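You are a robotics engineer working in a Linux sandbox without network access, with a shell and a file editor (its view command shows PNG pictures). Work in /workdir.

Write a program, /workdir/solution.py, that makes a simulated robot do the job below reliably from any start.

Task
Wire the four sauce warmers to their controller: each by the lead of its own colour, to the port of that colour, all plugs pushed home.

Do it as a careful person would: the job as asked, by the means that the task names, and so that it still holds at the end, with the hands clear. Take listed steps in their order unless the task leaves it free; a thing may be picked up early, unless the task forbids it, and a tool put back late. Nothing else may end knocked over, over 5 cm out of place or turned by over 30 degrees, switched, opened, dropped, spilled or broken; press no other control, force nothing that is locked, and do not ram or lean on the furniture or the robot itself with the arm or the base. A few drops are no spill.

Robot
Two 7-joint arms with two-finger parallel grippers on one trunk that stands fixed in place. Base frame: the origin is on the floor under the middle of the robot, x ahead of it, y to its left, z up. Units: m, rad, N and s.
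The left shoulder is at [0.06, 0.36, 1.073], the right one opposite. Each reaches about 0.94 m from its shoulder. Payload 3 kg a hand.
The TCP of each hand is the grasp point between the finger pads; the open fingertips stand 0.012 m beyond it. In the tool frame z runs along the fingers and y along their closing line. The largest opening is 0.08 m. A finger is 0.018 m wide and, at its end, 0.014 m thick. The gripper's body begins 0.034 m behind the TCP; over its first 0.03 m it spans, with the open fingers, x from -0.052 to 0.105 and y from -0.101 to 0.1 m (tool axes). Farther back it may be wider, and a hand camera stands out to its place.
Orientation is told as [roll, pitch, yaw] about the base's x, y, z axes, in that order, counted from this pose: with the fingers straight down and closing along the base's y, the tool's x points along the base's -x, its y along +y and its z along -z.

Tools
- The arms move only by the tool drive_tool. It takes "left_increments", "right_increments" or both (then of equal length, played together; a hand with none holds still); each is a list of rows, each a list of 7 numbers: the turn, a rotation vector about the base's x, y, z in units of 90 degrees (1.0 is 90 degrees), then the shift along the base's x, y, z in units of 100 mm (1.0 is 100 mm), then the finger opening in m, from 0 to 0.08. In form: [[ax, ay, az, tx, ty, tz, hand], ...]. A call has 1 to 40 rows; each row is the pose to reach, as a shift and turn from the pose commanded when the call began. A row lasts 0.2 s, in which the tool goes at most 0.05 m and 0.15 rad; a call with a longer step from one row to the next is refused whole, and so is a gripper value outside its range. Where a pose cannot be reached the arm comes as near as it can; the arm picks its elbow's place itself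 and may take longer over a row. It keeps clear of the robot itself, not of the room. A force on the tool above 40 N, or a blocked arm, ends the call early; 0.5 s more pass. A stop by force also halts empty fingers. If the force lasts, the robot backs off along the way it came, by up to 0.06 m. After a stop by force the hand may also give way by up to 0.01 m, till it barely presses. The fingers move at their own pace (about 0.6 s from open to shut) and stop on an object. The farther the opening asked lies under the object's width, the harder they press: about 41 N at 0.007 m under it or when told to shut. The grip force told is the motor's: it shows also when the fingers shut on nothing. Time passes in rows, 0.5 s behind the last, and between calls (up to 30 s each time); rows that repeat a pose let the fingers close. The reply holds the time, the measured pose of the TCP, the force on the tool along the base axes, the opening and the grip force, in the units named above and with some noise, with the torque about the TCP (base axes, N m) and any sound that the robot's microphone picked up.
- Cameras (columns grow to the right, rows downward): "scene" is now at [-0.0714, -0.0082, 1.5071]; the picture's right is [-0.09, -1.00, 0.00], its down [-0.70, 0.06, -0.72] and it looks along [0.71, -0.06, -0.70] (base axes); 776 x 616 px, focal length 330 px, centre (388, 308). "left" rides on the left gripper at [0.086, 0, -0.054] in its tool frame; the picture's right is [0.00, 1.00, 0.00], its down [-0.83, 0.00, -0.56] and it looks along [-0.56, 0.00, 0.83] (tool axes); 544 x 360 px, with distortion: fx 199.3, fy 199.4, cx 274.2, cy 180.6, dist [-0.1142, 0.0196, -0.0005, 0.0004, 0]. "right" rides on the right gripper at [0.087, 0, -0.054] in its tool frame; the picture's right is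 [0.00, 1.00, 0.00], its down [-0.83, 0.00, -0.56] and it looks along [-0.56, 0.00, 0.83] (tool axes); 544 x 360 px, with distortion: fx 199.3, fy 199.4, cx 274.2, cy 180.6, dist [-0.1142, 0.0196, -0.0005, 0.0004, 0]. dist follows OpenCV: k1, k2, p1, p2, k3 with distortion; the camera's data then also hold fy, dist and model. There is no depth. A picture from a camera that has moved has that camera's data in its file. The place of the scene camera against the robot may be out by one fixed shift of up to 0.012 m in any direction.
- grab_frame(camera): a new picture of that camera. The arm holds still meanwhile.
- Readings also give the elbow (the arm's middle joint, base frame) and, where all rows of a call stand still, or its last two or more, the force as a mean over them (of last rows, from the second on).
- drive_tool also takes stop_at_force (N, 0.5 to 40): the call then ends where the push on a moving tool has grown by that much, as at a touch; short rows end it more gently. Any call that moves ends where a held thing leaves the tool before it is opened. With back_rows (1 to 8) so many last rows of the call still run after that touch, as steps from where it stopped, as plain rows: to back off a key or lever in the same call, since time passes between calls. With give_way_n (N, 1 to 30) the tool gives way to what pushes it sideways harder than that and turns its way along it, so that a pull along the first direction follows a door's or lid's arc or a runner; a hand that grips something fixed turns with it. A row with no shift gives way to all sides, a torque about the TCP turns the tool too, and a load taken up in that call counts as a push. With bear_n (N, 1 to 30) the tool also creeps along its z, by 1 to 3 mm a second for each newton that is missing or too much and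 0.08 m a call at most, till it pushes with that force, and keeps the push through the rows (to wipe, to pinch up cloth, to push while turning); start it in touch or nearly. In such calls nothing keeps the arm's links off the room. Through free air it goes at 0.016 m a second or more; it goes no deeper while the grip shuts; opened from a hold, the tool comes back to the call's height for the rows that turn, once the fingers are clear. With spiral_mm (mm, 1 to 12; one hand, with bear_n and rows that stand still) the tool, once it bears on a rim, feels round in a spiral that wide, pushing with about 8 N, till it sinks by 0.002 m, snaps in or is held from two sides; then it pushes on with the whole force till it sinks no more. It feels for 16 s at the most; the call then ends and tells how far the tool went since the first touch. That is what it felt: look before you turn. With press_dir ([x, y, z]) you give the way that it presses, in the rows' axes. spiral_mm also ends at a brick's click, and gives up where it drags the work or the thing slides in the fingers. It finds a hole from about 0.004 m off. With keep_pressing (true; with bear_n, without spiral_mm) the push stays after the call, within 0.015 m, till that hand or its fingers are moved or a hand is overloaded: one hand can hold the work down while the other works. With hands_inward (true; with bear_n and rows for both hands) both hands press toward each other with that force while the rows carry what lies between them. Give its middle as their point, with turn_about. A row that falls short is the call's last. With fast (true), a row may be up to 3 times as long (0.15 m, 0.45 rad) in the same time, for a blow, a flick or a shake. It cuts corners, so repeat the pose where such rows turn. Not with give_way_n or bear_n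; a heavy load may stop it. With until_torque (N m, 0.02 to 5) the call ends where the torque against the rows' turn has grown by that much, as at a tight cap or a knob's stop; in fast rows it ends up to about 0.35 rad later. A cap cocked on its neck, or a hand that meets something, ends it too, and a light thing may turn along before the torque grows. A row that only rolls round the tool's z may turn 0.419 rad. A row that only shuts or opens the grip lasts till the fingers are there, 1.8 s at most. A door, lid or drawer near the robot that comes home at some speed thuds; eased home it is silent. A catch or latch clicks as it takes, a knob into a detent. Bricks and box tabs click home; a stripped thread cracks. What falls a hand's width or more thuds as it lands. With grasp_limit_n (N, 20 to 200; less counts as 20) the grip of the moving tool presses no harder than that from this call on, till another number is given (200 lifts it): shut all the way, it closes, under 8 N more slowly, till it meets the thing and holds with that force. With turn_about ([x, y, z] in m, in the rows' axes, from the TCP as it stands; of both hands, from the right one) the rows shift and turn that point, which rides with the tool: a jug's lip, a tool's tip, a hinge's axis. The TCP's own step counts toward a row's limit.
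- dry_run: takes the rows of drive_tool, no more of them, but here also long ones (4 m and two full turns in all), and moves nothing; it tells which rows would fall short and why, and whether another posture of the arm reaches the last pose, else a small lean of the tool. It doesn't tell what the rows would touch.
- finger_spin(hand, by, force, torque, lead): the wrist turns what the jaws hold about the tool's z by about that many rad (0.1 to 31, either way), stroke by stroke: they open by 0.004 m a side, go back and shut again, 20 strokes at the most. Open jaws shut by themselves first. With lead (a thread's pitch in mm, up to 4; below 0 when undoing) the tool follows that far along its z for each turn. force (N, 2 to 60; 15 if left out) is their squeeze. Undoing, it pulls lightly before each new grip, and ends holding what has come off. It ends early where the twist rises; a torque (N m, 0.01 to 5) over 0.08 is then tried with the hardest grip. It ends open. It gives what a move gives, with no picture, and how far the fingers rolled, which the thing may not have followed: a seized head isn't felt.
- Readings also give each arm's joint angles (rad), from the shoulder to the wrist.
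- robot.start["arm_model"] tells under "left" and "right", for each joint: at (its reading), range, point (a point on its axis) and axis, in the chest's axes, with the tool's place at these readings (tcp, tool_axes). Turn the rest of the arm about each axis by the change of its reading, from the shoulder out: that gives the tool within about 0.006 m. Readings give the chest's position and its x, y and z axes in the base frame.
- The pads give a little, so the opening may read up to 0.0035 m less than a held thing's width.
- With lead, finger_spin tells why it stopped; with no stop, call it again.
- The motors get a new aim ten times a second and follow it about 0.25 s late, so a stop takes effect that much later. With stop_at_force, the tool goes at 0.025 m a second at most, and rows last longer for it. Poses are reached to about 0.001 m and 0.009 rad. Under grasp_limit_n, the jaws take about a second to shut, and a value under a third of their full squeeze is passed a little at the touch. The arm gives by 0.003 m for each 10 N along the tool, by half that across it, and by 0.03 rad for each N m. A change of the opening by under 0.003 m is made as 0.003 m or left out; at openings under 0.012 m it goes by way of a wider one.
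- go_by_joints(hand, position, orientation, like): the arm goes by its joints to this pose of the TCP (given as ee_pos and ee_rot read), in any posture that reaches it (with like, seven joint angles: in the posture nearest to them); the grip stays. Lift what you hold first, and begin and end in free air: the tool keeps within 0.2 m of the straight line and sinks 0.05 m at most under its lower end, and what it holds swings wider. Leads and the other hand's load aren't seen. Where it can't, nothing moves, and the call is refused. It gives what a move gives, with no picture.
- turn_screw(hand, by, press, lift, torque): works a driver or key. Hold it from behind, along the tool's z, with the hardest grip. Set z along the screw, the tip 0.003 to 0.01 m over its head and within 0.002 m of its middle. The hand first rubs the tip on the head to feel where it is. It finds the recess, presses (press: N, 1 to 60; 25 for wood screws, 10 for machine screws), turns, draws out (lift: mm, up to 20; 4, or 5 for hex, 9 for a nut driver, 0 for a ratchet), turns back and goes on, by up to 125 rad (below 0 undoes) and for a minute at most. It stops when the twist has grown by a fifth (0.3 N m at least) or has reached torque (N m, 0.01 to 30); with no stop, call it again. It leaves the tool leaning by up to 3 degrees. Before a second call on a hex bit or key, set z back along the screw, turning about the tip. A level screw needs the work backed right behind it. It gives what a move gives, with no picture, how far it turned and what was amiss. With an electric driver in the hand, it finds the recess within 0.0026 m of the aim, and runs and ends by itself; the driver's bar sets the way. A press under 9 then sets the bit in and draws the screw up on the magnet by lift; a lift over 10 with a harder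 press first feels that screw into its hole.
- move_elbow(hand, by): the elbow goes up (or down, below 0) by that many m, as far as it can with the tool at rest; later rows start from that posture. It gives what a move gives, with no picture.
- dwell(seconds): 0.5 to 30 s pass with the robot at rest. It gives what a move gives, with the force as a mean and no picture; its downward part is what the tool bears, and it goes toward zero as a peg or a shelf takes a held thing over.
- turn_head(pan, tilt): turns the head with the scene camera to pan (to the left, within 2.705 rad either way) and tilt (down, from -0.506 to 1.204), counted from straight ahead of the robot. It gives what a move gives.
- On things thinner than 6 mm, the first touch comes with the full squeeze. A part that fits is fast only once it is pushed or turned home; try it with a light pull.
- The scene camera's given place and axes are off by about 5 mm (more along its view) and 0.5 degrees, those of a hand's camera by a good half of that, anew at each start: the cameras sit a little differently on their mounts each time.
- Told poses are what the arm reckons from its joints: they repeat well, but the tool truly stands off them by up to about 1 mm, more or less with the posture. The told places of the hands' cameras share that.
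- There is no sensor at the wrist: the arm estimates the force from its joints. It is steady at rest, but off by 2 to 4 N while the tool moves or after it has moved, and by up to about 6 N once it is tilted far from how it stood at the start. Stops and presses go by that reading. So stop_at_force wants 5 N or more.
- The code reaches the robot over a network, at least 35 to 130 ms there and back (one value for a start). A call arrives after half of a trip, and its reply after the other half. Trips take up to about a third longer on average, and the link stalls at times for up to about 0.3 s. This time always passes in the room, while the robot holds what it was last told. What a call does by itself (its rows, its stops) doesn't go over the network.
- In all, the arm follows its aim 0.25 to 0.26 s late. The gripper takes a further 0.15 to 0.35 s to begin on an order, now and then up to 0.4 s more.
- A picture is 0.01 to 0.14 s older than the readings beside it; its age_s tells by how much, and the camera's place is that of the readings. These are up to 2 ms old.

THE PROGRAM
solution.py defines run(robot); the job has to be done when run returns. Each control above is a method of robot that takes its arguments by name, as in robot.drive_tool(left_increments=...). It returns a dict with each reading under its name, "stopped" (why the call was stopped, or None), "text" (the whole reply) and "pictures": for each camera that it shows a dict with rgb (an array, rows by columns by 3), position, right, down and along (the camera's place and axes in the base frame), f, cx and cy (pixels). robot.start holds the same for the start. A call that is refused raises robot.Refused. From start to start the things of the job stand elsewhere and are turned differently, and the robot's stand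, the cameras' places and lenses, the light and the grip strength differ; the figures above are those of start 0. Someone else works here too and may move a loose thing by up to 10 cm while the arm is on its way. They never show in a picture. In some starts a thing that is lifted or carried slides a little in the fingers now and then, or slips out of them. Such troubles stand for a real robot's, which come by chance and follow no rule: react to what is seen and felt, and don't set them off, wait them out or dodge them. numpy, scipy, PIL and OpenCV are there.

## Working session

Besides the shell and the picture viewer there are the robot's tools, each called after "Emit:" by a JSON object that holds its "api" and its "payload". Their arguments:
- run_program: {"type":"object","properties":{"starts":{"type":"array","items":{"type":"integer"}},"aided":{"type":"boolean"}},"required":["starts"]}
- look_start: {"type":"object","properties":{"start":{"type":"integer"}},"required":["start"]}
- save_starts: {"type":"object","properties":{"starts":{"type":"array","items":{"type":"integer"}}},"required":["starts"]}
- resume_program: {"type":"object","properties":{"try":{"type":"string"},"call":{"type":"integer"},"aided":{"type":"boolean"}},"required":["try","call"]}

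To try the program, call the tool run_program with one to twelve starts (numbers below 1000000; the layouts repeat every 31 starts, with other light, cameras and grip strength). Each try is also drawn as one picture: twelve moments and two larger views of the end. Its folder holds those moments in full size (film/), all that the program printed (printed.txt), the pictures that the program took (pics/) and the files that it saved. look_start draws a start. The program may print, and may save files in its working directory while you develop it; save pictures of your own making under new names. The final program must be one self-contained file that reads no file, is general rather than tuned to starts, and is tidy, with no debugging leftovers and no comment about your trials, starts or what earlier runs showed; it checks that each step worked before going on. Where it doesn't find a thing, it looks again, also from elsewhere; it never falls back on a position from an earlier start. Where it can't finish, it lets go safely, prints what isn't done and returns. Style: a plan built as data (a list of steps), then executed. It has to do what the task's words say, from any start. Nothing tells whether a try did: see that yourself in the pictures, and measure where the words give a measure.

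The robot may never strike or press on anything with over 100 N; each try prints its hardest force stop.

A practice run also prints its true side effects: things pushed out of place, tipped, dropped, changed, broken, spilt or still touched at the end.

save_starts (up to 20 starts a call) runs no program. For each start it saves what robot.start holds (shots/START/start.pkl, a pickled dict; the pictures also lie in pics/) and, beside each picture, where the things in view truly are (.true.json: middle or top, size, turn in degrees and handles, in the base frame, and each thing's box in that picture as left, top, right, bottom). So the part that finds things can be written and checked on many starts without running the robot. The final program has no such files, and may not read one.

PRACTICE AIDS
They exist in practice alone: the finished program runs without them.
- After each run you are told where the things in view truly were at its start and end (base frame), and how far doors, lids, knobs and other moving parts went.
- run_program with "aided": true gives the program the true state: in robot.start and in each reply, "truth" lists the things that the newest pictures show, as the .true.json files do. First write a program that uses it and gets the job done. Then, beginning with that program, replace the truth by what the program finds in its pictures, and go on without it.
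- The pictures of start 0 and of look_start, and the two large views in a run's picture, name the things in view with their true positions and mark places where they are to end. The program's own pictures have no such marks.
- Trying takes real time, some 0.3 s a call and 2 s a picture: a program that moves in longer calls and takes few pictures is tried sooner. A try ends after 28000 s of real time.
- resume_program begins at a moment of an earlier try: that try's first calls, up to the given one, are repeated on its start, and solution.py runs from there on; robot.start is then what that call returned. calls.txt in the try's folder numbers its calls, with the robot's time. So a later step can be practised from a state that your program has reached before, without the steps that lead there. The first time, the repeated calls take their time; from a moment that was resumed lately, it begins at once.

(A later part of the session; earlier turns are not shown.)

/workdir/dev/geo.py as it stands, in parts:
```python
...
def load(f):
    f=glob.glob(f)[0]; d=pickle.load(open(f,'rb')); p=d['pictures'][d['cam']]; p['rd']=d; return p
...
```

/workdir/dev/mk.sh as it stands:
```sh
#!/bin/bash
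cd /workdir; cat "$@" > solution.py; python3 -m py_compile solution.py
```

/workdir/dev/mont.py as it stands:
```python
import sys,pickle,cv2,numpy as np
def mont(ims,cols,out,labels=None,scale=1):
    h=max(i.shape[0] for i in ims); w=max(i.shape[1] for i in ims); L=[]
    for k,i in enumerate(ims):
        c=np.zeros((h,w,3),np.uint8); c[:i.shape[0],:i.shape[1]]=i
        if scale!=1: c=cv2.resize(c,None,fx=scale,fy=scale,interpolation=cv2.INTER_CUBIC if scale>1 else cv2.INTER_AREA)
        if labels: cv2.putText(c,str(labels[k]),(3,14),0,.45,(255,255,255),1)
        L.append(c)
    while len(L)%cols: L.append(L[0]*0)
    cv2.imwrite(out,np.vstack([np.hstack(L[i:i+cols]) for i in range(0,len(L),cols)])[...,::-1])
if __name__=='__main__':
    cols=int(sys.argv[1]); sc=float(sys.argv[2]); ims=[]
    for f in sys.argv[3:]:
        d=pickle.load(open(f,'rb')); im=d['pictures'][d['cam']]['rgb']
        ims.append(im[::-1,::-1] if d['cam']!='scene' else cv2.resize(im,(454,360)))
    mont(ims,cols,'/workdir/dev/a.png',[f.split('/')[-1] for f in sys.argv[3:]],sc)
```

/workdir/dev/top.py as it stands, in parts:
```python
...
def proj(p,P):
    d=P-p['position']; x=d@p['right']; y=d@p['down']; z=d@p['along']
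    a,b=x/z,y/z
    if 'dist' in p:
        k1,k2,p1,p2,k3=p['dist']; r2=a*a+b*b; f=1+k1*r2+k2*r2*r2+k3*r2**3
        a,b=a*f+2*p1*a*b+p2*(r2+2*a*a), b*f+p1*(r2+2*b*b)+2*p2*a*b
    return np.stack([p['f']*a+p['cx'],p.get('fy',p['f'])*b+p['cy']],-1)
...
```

View /workdir/dev/a.png

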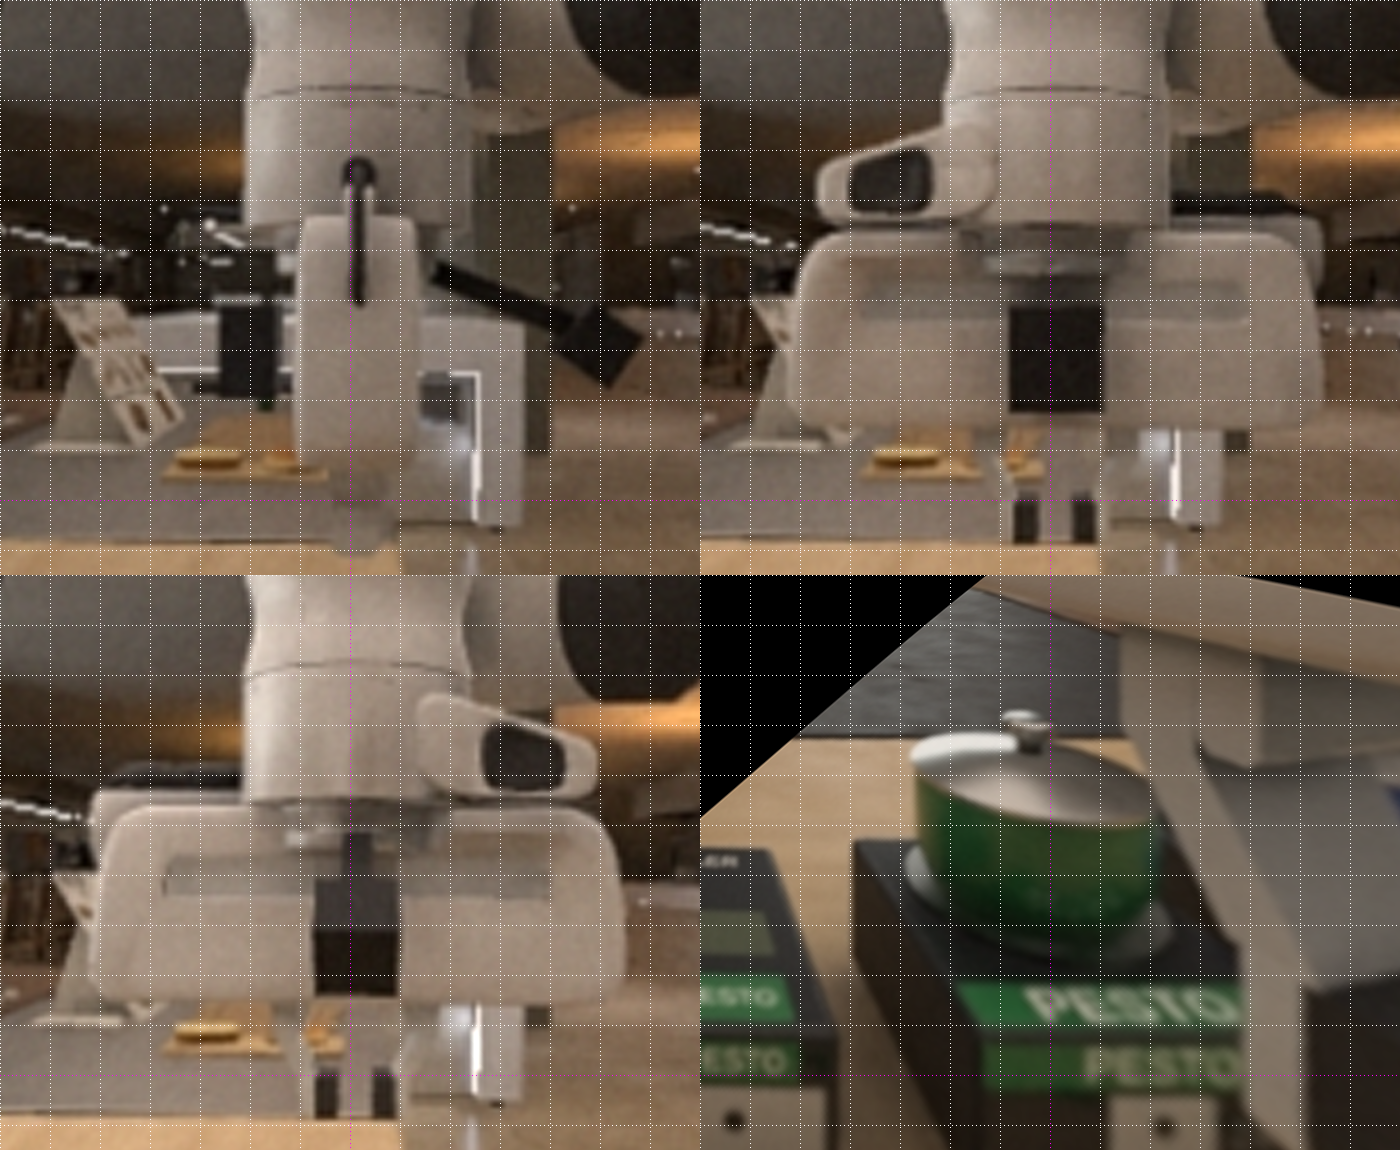

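```bash
cd /workdir
cat > dev/p0_head.py <<'E'
"""Wire four sauce warmers to their controller, each by the lead of its own colour.

The hand cameras are first calibrated on the robot's own fingertips. The boxes and
plugs are then found by fitting their shapes to the pictures. The plan is a list of
steps, one for each socket: fetch a plug of its colour, push it home, check the seat.
"""
import itertools
import math
from dataclasses import dataclass, field

import cv2
import numpy as np
from scipy.optimize import least_squares
from scipy.spatial.transform import Rotation

HANDS = ("left", "right")
SIDE = {"left": 1, "right": -1}
UP = np.array([0.0, 0.0, 1.0])

# Sizes of the things, in metres.
BENCH_HEIGHT = 0.74            # first guess for the search; measured from the boxes
SOCKET_HEIGHT = 0.034          # over the table
PORT_PITCH = 0.045
PLUG_HALF_WIDTH = 0.0065
PLUG_HALF_LENGTH = 0.0135      # of the square body
PLUG_TIP = 0.0235              # from the middle of the body
PLUG_TAIL = 0.0245
PIN_LENGTH = PLUG_TIP - PLUG_HALF_LENGTH
LEAD_LENGTH = 0.52

# Colours as (log red/green, log green/blue).
WOOD = np.array([0.18, 0.27])
COLOURS = {
    "green": np.array([-0.50, 0.42]),
    "blue": np.array([-0.37, -0.50]),
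    "yellow": np.array([0.32, 1.15]),
    "red": np.array([1.00, 0.20]),
}


# ---------------------------------------------------------------- geometry

def heading(yaw):
    return np.array([math.cos(yaw), math.sin(yaw), 0.0])


def leftward(yaw):
    return heading(yaw + math.pi / 2)


def wrap(angle):
    return (angle + math.pi) % (2 * math.pi) - math.pi


def turned(order, angles):
    return Rotation.from_euler(order, angles).as_matrix()


def frame(axes, origin):
    matrix = np.eye(4)
    matrix[:3, :3], matrix[:3, 3] = axes, origin
    return matrix


def carry(matrix, points):
    """Points given in a frame, as seen from outside it."""
    return np.asarray(points) @ matrix[:3, :3].T + matrix[:3, 3]


def grid(*axes):
    return np.array(list(itertools.product(*axes)), float)


def ramp(values, low, high):
    return np.clip((values - low) / (high - low), 0.0, 1.0)


FINGERS_DOWN = np.diag([-1.0, 1.0, -1.0])


def told_tool(readings, hand):
    """The tool's frame from a set of readings."""
    axes = turned("xyz", readings[hand + "_ee_rot"]) @ FINGERS_DOWN
    return frame(axes, readings[hand + "_ee_pos"])


E
cat > dev/p1_vision.py <<'E'
# ---------------------------------------------------------------- cameras

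def picture_frame(picture):
    axes = np.column_stack([picture[key] for key in ("right", "down", "along")])
    return frame(Rotation.from_matrix(axes).as_matrix(), picture["position"])


class Eye:
    """What is known of one hand camera: its place on the tool and its colour cast."""

    def __init__(self, readings, hand):
        camera = picture_frame(readings["pictures"][hand])
        self.told_mount = np.linalg.inv(told_tool(readings, hand)) @ camera
        self.mount = self.told_mount
        self.cast = np.zeros(2)


def sample(image, pixels):
    """Bilinear samples of an image; zero outside it."""
    flat = np.ascontiguousarray(pixels, np.float32).reshape(-1, pixels.shape[-2], 2)
    return cv2.remap(image, flat, None, cv2.INTER_LINEAR).reshape(pixels.shape[:-1])


class View:
    """One picture of a hand camera, with maps of what each pixel shows."""

    def __init__(self, picture, eye, opening):
        self.picture, self.eye, self.opening = picture, eye, opening
        self.tool = picture_frame(picture) @ np.linalg.inv(eye.told_mount)
        self.camera = self.tool @ eye.mount
        rgb = cv2.GaussianBlur(picture["rgb"].astype(np.float32), (0, 0), 0.6)
        logs = np.log(rgb + 5.0)
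        self.chroma = logs[..., :2] - logs[..., 1:]
        self.maps = {"light": np.log(rgb.mean(2) + 10.0)}
        for colour in COLOURS:
            self.maps[colour] = self.likeness(colour)
        self.maps["any"] = np.max([self.maps[colour] for colour in COLOURS], axis=0)
        self.clear = self.past_the_hand()

    def likeness(self, colour):
        """How much each pixel is of this colour rather than wood or grey, 0 to 1."""
        plain = WOOD * (0.4 if colour == "blue" else 1.0)
        way = COLOURS[colour] - plain
        off = self.chroma - (self.eye.cast + plain).astype(np.float32)
        along = off @ way / (way @ way)
        across = np.abs(off @ [way[1], -way[0]]) / (way @ way)
        pure = ramp(across / np.maximum(along, 0.3), 0.9, 0.55)
        return (ramp(along, 0.25, 0.75) * pure).astype(np.float32)

    def past_the_hand(self):
        """1 where the view isn't blocked by the camera's own hand."""
        clear = np.ones(self.chroma.shape[:2], np.float32)
        half = self.opening / 2
        for side in (1, -1):
            pad = grid([-0.0095, 0.0095], side * (half + np.array([0.0, 0.0135])), [-0.008, 0.0095])
            root = grid([-0.011, 0.011], side * (half + np.array([0.008, 0.028])), [-0.026, -0.04])
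            neck = grid([-0.010, 0.010], side * (half + np.array([0.005, 0.0145])), [-0.007])
            for part in (pad, np.vstack([neck, root])):
                outline = cv2.convexHull(self.project(carry(self.tool, part)).astype(np.float32))
                cv2.fillConvexPoly(clear, np.round(outline).astype(np.int32), 0.0)
        rim = self.project(carry(self.tool, grid([0.016], np.linspace(-0.11, 0.11, 23), [-0.030])))
        width, height = clear.shape[::-1]
        body = np.vstack([[0, rim[0, 1]], rim, [width, rim[-1, 1]], [width, height], [0, height]])
        cv2.fillPoly(clear, [np.round(body).astype(np.int32)], 0.0)
        return clear

    def project(self, points, camera=None):
        camera = self.camera if camera is None else camera
        local = (np.asarray(points) - camera[:3, 3]) @ camera[:3, :3]
        depth = np.maximum(local[..., 2], 1e-3)
        x, y = np.clip(local[..., 0] / depth, -4, 4), np.clip(local[..., 1] / depth, -4, 4)
        k1, k2, p1, p2, k3 = self.picture.get("dist", np.zeros(5))
        r2 = x * x + y * y
        radial = 1 + r2 * (k1 + r2 * (k2 + r2 * k3))
        u = x * radial + 2 * p1 * x * y + p2 * (r2 + 2 * x * x)
        v = y * radial + 2 * p2 * x * y + p1 * (r2 + 2 * y * y)
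        fx, fy = self.picture["f"], self.picture.get("fy", self.picture["f"])
        return np.stack([fx * u + self.picture["cx"], fy * v + self.picture["cy"]], -1)

    def look_up(self, name, points):
        """A map's values at points in space, and whether the points are in view."""
        pixels = self.project(points)
        return sample(self.maps[name], pixels), sample(self.clear, pixels) > 0.99


def measure_cast(view, table_z):
    """The camera's colour cast, from the table top right ahead of it."""
    x, y = view.camera[:2, 3]
    patch = grid(x + np.linspace(0.06, 0.17, 23), y + np.linspace(-0.2, 0.2, 41), [table_z])
    pixels = view.project(patch)
    chroma = [np.median(sample(np.ascontiguousarray(view.chroma[..., k]), pixels)) for k in (0, 1)]
    return np.clip(np.array(chroma) - WOOD, -0.12, 0.12)


# ---------------------------------------------------------------- fitting edges

@dataclass
class Edges:
    """Points on the edges of a model; each map rises in the direction `rise`."""
    points: list = field(default_factory=list)
    along: list = field(default_factory=list)
    rise: list = field(default_factory=list)
    maps: list = field(default_factory=list)

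    def add(self, point, along, rise, name):
        self.points.append(point)
        self.along.append(along)
        self.rise.append(rise)
        self.maps.append(name)

    def line(self, start, end, rise, name, count):
        start, end = np.array(start), np.array(end)
        for point in np.linspace(start, end, count):
            self.add(point, (end - start) / np.linalg.norm(end - start), rise, name)


def trace_edges(view, edges, place, reach, camera=None, masked=True):
    """Where the picture shows each edge point: pixel, normal, and whether it was found."""
    points = np.array(edges.points)
    pixels = view.project(carry(place, points), camera)
    along = view.project(carry(place, points + 1e-4 * np.array(edges.along)), camera) - pixels
    rise = view.project(carry(place, points + 1e-4 * np.array(edges.rise)), camera) - pixels
    normal = along[:, ::-1] * [1, -1] / (np.linalg.norm(along, axis=1, keepdims=True) + 1e-9)
    normal *= np.sign((normal * rise).sum(1, keepdims=True))
    steps = np.arange(-reach - 1, reach + 1.01, 0.5)
    track = pixels[:, None] + steps[:, None] * normal[:, None]
    profile = np.zeros(track.shape[:2])
    for name in set(edges.maps):
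        mine = np.array(edges.maps) == name
        profile[mine] = sample(view.maps[name], track[mine])
    slope = profile[:, 4:] - profile[:, :-4]
    steps = steps[2:-2]
    best = np.argmax(slope * (1 - 0.3 * (steps / reach) ** 2), axis=1)
    peak = slope[np.arange(len(best)), best]
    near = np.abs(steps - steps[best][:, None]) <= 2
    weight = np.clip(slope - 0.5 * peak[:, None], 0, None) * near + 1e-9 * near
    shift = (weight * steps).sum(1) / weight.sum(1)
    found = peak > 0.15
    if masked:
        beside = pixels[:, None] + np.array([-2, 0, 2])[:, None] * normal[:, None]
        visible = sample(view.clear, beside).min(1) > 0.99
    else:
        visible = np.ones(len(points), bool)
    return pixels + shift[:, None] * normal, normal, found & visible, visible


def pad_edges(opening):
    """The tip and the outer edge of the black finger pads, in the tool frame."""
    edges = Edges()
    x, tip, outer = 0.0088, 0.0087, 0.0077
    for side in (1, -1):
        y = side * (opening / 2 + np.array([0.0025, outer - 0.0015, outer]))
        edges.line((x, y[0], tip), (x, y[1], tip), (0, 0, 1), "light", 6)
        edges.line((x, y[2], -0.004), (x, y[2], tip - 0.002), (0, side, 0), "light", 8)
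    return edges


def find_pad_shift(view, edges, part):
    """The shift in pixels that best lays one pad's edges on the picture."""
    points = np.array(edges.points)[part]
    inner, outer = (view.project(carry(view.tool, points + step * np.array(edges.rise)[part]))
                    for step in (-0.0009, 0.0009))
    shifts = grid(np.arange(-26, 27), np.arange(-26, 27))
    light = view.maps["light"]
    dark = sample(light, inner + shifts[:, None])
    step = np.minimum(sample(light, outer + shifts[:, None]) - dark, 0.6)
    score = np.minimum(step[:, :6].mean(1), step[:, 6:].mean(1)) + 0.5 * step.mean(1)
    return shifts[np.argmax(score - 0.3 * dark.mean(1))]


def calibrate_mount(views):
    """The camera's true place on the tool, from its own pads; None if they don't fit."""
    told = views[0].eye.told_mount

    def mount(change):
        return frame(Rotation.from_rotvec(change[3:]).as_matrix() @ told[:3, :3], told[:3, 3] + change[:3])

    def misfit(change, targets):
        errors = [change / ([0.008] * 3 + [0.008] * 3)]
        for view, edges, (pixels, normal, found, _) in zip(views, models, targets):
            seen = view.project(edges.points, mount(change))
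            errors.append(((seen - pixels) * normal).sum(1)[found] / 0.5)
        return np.concatenate(errors)

    models = [pad_edges(view.opening) for view in views]
    targets = []
    for view, edges in zip(views, models):
        _, normal, _, everywhere = trace_edges(view, edges, view.tool, 3, masked=False)
        pixels = view.project(carry(view.tool, edges.points))
        for part in (slice(0, 14), slice(14, 28)):
            pixels[part] += find_pad_shift(view, edges, part)
        targets.append((pixels, normal, everywhere, everywhere))
    change = np.zeros(6)
    for reach in (4, 3, 3):
        change = least_squares(misfit, change, args=(targets,), loss="soft_l1", x_scale=0.001).x
        targets = [trace_edges(view, edges, view.tool, reach, view.tool @ mount(change), False)
                   for view, edges in zip(views, models)]
    change = least_squares(misfit, change, args=(targets,), loss="cauchy", x_scale=0.001).x
    agreeing = np.sum(np.abs(misfit(change, targets)[6:]) < 1.6) / (28 * len(views))
    return mount(change) if agreeing > 0.75 and np.abs(change[:3]).max() < 0.012 else None


# ---------------------------------------------------------------- searching the table

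def match_on_table(views, groups, score, area, step, yaws, table_z):
    """Slide a pattern over the table at several turns.

    groups is a list of (map name, points); score turns the groups' mean values into
    one number. Returns the best score and its yaw for each place, and the places.
    """
    margin = int(max(np.linalg.norm(points[:, :2], axis=1).max() for _, points in groups) / step) + 2
    xs = np.arange(area[0] - margin * step, area[1] + margin * step, step)
    ys = np.arange(area[2] - margin * step, area[3] + margin * step, step)
    plane = np.stack(np.meshgrid(xs, ys, [table_z], indexing="ij"), -1)[:, :, 0]
    rows, columns = len(xs) - 2 * margin, len(ys) - 2 * margin
    layers = {}
    for name, points in groups:
        for z in set(points[:, 2]):
            if (name, z) not in layers:
                layers[name, z] = [view.look_up(name, plane + z * UP) for view in views]
    for key, seen in layers.items():
        layers[key] = [np.dstack([value * visible, visible]).astype(np.float32) for value, visible in seen]
    best, best_yaw = np.full((rows, columns), -1.0), np.zeros((rows, columns))
    for yaw, index in itertools.product(yaws, range(len(views))):
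        means, shown = [], 1.0
        for name, points in groups:
            cells = np.round(points @ turned("z", yaw).T / step).astype(int) + margin
            total = np.zeros((rows, columns, 2), np.float32)
            for (i, j, _), z in zip(cells, points[:, 2]):
                total += layers[name, z][index][i:i + rows, j:j + columns]
            means.append(total[..., 0] / np.maximum(total[..., 1], 1))
            shown = np.minimum(shown, total[..., 1] / len(points))
        value = score(*means) * ramp(shown, 0.15, 0.6)
        better = value > best
        best[better], best_yaw[better] = value[better], yaw
    return best, best_yaw, plane[margin:-margin, margin:-margin]


def peaks(best, best_yaw, places, spacing, least, count):
    """The strongest separate matches as (score, place, yaw)."""
    best, found = best.copy(), []
    while len(found) < count and best.max() > least:
        cell = np.unravel_index(np.argmax(best), best.shape)
        found.append((best[cell], places[cell].copy(), best_yaw[cell]))
        best[np.linalg.norm(places - places[cell], axis=2) < spacing] = -1
    return found


def around(point, radius):
    return point[0] - radius, point[0] + radius, point[1] - radius, point[1] + radius


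# ---------------------------------------------------------------- boxes

@dataclass
class Box:
    """A warmer or the controller. Its origin is on the front face, level with the sockets;
    x points into the box, y to the left."""
    colours: tuple              # of its sockets, from left to right
    origin: np.ndarray
    yaw: float

    @property
    def is_warmer(self):
        return len(self.colours) == 1

    @property
    def place(self):
        return frame(turned("z", self.yaw), self.origin)

    def offsets(self):
        count = len(self.colours)
        return PORT_PITCH * ((count - 1) / 2 - np.arange(count))

    def socket(self, colour):
        return self.origin + leftward(self.yaw) * self.offsets()[self.colours.index(colour)]

    def edges(self):
        edges = Edges()
        if self.is_warmer:
            plate, top, bottom, label, counts = 0.0165, 0.0097, -0.016, 0.056, (8, 18)
        else:
            plate, top, bottom, label, counts = 0.095, 0.0115, -0.0255, 0.0205, (30, 6)
        inner = plate - 0.003
        edges.line((0, -inner, bottom), (0, inner, bottom), (0, 0, 1), "light", counts[0])
        if self.is_warmer:
            edges.line((0, -inner, top), (0, inner, top), (0, 0, -1), "light", counts[0])
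        for side in (1, -1):
            edges.line((0, side * plate, bottom + 0.003), (0, side * plate, top - 0.003),
                       (0, -side, 0), "light", 8)
        for colour, y in zip(self.colours, self.offsets()):
            for z, rise in ((0.0122, 1), (0.026, -1)):
                edges.line((0, y - label + 0.003, z), (0, y + label - 0.003, z), (0, 0, rise), colour, counts[1])
            for side in (1, -1):
                edges.line((0, y + side * label, 0.015), (0, y + side * label, 0.023), (0, -side, 0), colour, 4)
            for angle in np.arange(12) * math.pi / 6:
                out = np.array([0, math.cos(angle), math.sin(angle)])
                edges.add([0, y, 0] + 0.0032 * out, np.cross([1, 0, 0], out), out, "light")
        return edges


def face_points(ys, zs):
    return grid([0.0], ys, SOCKET_HEIGHT + np.array(zs))


def search_box(views, colour, area, yaws, table_z):
    """Rough places of the warmer of a colour, or of the controller if the colour is None."""
    if colour:
        band = face_points([-0.05, -0.042, -0.034, 0.034, 0.042, 0.05], [0.019])
        lid = grid([0.012], [-0.05, -0.042, 0.042, 0.05], [SOCKET_HEIGHT + 0.028])
        groups = [(colour, np.vstack([band, lid])),
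                  (colour, face_points([-0.045, -0.03, 0.03, 0.045], [0.004, -0.012])),
                  ("light", face_points([-0.011, -0.007, 0.007, 0.011], [0.004, -0.003, -0.011])),
                  ("light", np.vstack([face_points([-0.024, 0.024, 0.04], [0.004, -0.003, -0.011]),
                                       face_points([-0.01, 0.0, 0.01], [-0.023])]))]
    else:
        ports = PORT_PITCH * (np.arange(4) - 1.5)
        band = face_points(np.concatenate([ports - 0.015, ports + 0.015]), [0.015, 0.023])
        strip = face_points(np.linspace(-0.088, 0.088, 9), [0.005, -0.018])
        groups = [("any", band), ("any", strip), ("light", strip),
                  ("light", np.vstack([face_points(np.linspace(-0.088, 0.088, 7), [-0.03]),
                                       face_points([-0.099, 0.099], [0.005, -0.018])]))]

    def score(on_label, off_label, on_plate, off_plate):
        label, plate = on_label - off_label, (on_plate - off_plate) / (0.9 if colour else 0.5)
        return np.minimum(label, plate) + 0.2 * (label + np.minimum(plate, 1.2))

    found = peaks(*match_on_table(views, groups, score, area, 0.003, yaws, table_z), 0.02, 0.25, 3)
    boxes = [Box((colour,), place + SOCKET_HEIGHT * UP, yaw) for _, place, yaw in found]
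    if colour is None:
        for box in boxes:
            box.colours = read_port_colours(views, box)
    return boxes


def read_port_colours(views, box):
    """The order of the colours over the controller's ports, from left to right."""
    strength = {}
    for port, colour in itertools.product(range(4), COLOURS):
        label = grid([0.0], PORT_PITCH * (1.5 - port) + np.linspace(-0.016, 0.016, 9), [0.015, 0.019, 0.023])
        seen = [view.look_up(colour, carry(box.place, label)) for view in views]
        strength[port, colour] = sum((value * visible).sum() for value, visible in seen)
    return max(itertools.permutations(COLOURS),
               key=lambda order: sum(strength[pair] for pair in enumerate(order)))


def fit_box(views, box, reaches=(4, 3, 2), height_doubt=0.003):
    """Refine a box on the edges of its front. Returns it and the share of edges that agree."""
    edges = box.edges()
    points = np.array(edges.points)
    is_light = np.array(edges.maps) == "light"
    start = np.array([*box.origin, box.yaw, 0.0, 0.0])
    doubt = np.array([0.02, 0.02, height_doubt, 0.15, 0.3, 0.3])

    def misfit(state, targets):
        errors = [(state - start) / doubt]
        world = carry(frame(turned("z", state[3]), state[:3]), points)
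        bleed = np.where(is_light, state[4], state[5])
        for view, (pixels, normal, found, _) in zip(views, targets):
            errors.append((((view.project(world) - pixels) * normal).sum(1) + bleed)[found] / 0.6)
        return np.concatenate(errors)

    state = start
    for reach in reaches:
        place = frame(turned("z", state[3]), state[:3])
        targets = [trace_edges(view, edges, place, reach) for view in views]
        state = least_squares(misfit, state, args=(targets,), loss="cauchy", f_scale=max(1, reach / 2),
                              x_scale=[0.001, 0.001, 0.001, 0.02, 0.3, 0.3]).x
    visible = sum(target[3].sum() for target in targets)
    agreeing = np.sum(np.abs(misfit(state, targets)[6:]) < 1.7) / max(visible, 40 * len(views))
    return Box(box.colours, state[:3], state[3]), agreeing


def find_box(views, colour, area, yaws, table_z):
    """The best-fitting box in an area, or None."""
    fits = [fit_box(views, box, height_doubt=0.001) for box in search_box(views, colour, area, yaws, table_z)]
    box, agreeing = max(fits, key=lambda fit: fit[1], default=(None, 0))
    return box if agreeing > 0.4 else None


E
cat > dev/t_common.py <<'E'
import sys,pickle,glob,time,json; sys.path.insert(0,'/workdir/dev')
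for _f in ('p0_head','p1_vision','p2_plugs'):
    try: exec(compile(open(f'/workdir/dev/{_f}.py').read(),_f,'exec'))
    except FileNotFoundError: pass
from mont import mont
A=np.array
np.set_printoptions(precision=1,suppress=True,linewidth=200)
STARTS=[0,1,3,5,7,10,13,17,20,23,28,29]
def rd(f): return pickle.load(open(f,'rb'))
def mkview(d,eyes): return View(d['pictures'][d['cam']],eyes[d['cam']],d[d['cam']+'_opening'])
def session(s):
    st=rd(f'/workdir/shots/{s}/start.pkl'); eyes={h:Eye(st,h) for h in HANDS}
    D={f.split('/')[-1][:-4]:rd(f) for f in sorted(glob.glob(f'/workdir/runs/009_start{s}/p0*.pkl'))}
    for h in HANDS:
        ov=[d for k,d in D.items() if 'over' in k and d['cam']==h][0]
        eyes[h].cast=measure_cast(mkview(ov,eyes),.74)
        m=calibrate_mount([mkview(d,eyes) for k,d in D.items() if '_cal_' in k and d['cam']==h][:2])
        if m is None: print('cal failed',s,h)
        else: eyes[h].mount=m
    T={}
    for d in list(D.values())[::-1]:
        for t in d['truth']: T[t['name'] if 'plug' not in t['name'] else (t['name'],round(t['centre'][0]*50),round(t['centre'][1]*50))]=t
    return eyes,D,T
NAMES={'red':'gravy warmer','yellow':'curry warmer','green':'pesto warmer','blue':'cream warmer',None:'warmer controller'}
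def truebox(t):
    a=math.radians(t['yaw']+90); c=A(t['centre'])-heading(a)*t['size'][1]/2; c[2]=.774; return c,a
E
cat > dev/t1.py <<'E'
from t_common import *
E=[]
for s in STARTS:
    t0=time.time(); eyes,D,T=session(s)
    print(s,[(((e.mount-e.told_mount)[:3,3]*1000),Rotation.from_matrix(e.mount[:3,:3]@e.told_mount[:3,:3].T).as_rotvec()*1000,e.cast*100) for e in eyes.values()][0],'%.1fs'%(time.time()-t0))
    V=[mkview(d,eyes) for k,d in D.items() if 'over' in k]; out=''
    for c,n in NAMES.items():
        t0=time.time(); b=find_box(V,c,(.62,1.0,-.62,.62),np.radians(np.arange(-42,43,7)),.74)
        if b is None: out+=f' {c} NONE'; continue
        if n in T: o,a=truebox(T[n]); out+=f' {c} {(b.origin-o)*1000} {math.degrees(b.yaw-a):.1f} q{fit_box(V,b)[1]:.2f}'
    print('   ',out,b.colours,'%.1fs'%(time.time()-t0))
E
python3 dev/t1.py
```

```text
cal failed 0 right
0 (array([-4. ,  1.1,  3.4]), array([-11.1,   1. , -12.8]), array([-6.4, -0.3])) 0.2sTraceback (most recent call last):
  File "/workdir/dev/t1.py", line 11, in <module>
    print('   ',out,b.colours,'%.1fs'%(time.time()-t0))
                    ^^^^^^^^^
AttributeError: 'NoneType' object has no attribute 'colours'
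```

```bash
cd /workdir && ls -la . dev
```

```text
.:
total 40
drwxr-xr-x  8 agent agent 4096 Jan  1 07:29 .
drwxr-xr-x 22 root  root  4096 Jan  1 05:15 ..
drwxr-xr-x  2 agent agent 4096 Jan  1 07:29 __pycache__
drwxr-xr-x  2 agent agent 4096 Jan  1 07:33 dev
drwxr-xr-x  2 agent agent 4096 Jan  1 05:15 pics
drwxr-xr-x 21 agent agent 4096 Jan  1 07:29 runs
drwxr-xr-x 33 agent agent 4096 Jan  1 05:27 shots
-rw-r--r--  1 agent agent 3001 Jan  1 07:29 solution.py
drwxr-xr-x  3 agent agent 4096 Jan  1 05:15 start0

dev:
total 12900
drwxr-xr-x 2 agent agent    4096 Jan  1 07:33 .
drwxr-xr-x 8 agent agent    4096 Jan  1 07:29 ..
-rw-r--r-- 1 agent agent 1507019 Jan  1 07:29 a.png
-rw-r--r-- 1 agent agent  446683 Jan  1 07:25 b.png
-rw-r--r-- 1 agent agent    2360 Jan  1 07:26 base.py
-rw-r--r-- 1 agent agent    1057 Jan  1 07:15 e1.py
-rw-r--r-- 1 agent agent    1121 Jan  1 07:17 e2.py
-rw-r--r-- 1 agent agent     645 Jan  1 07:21 e3.py
-rw-r--r-- 1 agent agent    2233 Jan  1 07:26 e4.py
-rw-r--r-- 1 agent agent     641 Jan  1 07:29 e5.py
-rw-r--r-- 1 agent agent    1691 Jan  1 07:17 geo.py
-rw-r--r-- 1 agent agent     608 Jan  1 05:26 ls_truth.py
-rw-r--r-- 1 agent agent 2815342 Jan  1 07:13 m0.png
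-rw-r--r-- 1 agent agent 2996589 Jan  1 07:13 m1.png
-rw-r--r-- 1 agent agent 2813558 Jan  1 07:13 m2.png
-rw-r--r-- 1 agent agent 2533037 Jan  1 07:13 m3.png
-rwxr-xr-x 1 agent agent      83 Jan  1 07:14 mk.sh
-rw-r--r-- 1 agent agent     954 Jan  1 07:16 mont.py
-rw-r--r-- 1 agent agent    2326 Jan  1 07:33 p0_head.py
-rw-r--r-- 1 agent agent   18530 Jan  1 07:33 p1_vision.py
-rw-r--r-- 1 agent agent     696 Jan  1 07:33 t1.py
-rw-r--r-- 1 agent agent    1453 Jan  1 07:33 t_common.py
-rw-r--r-- 1 agent agent    1014 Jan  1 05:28 top.py
```

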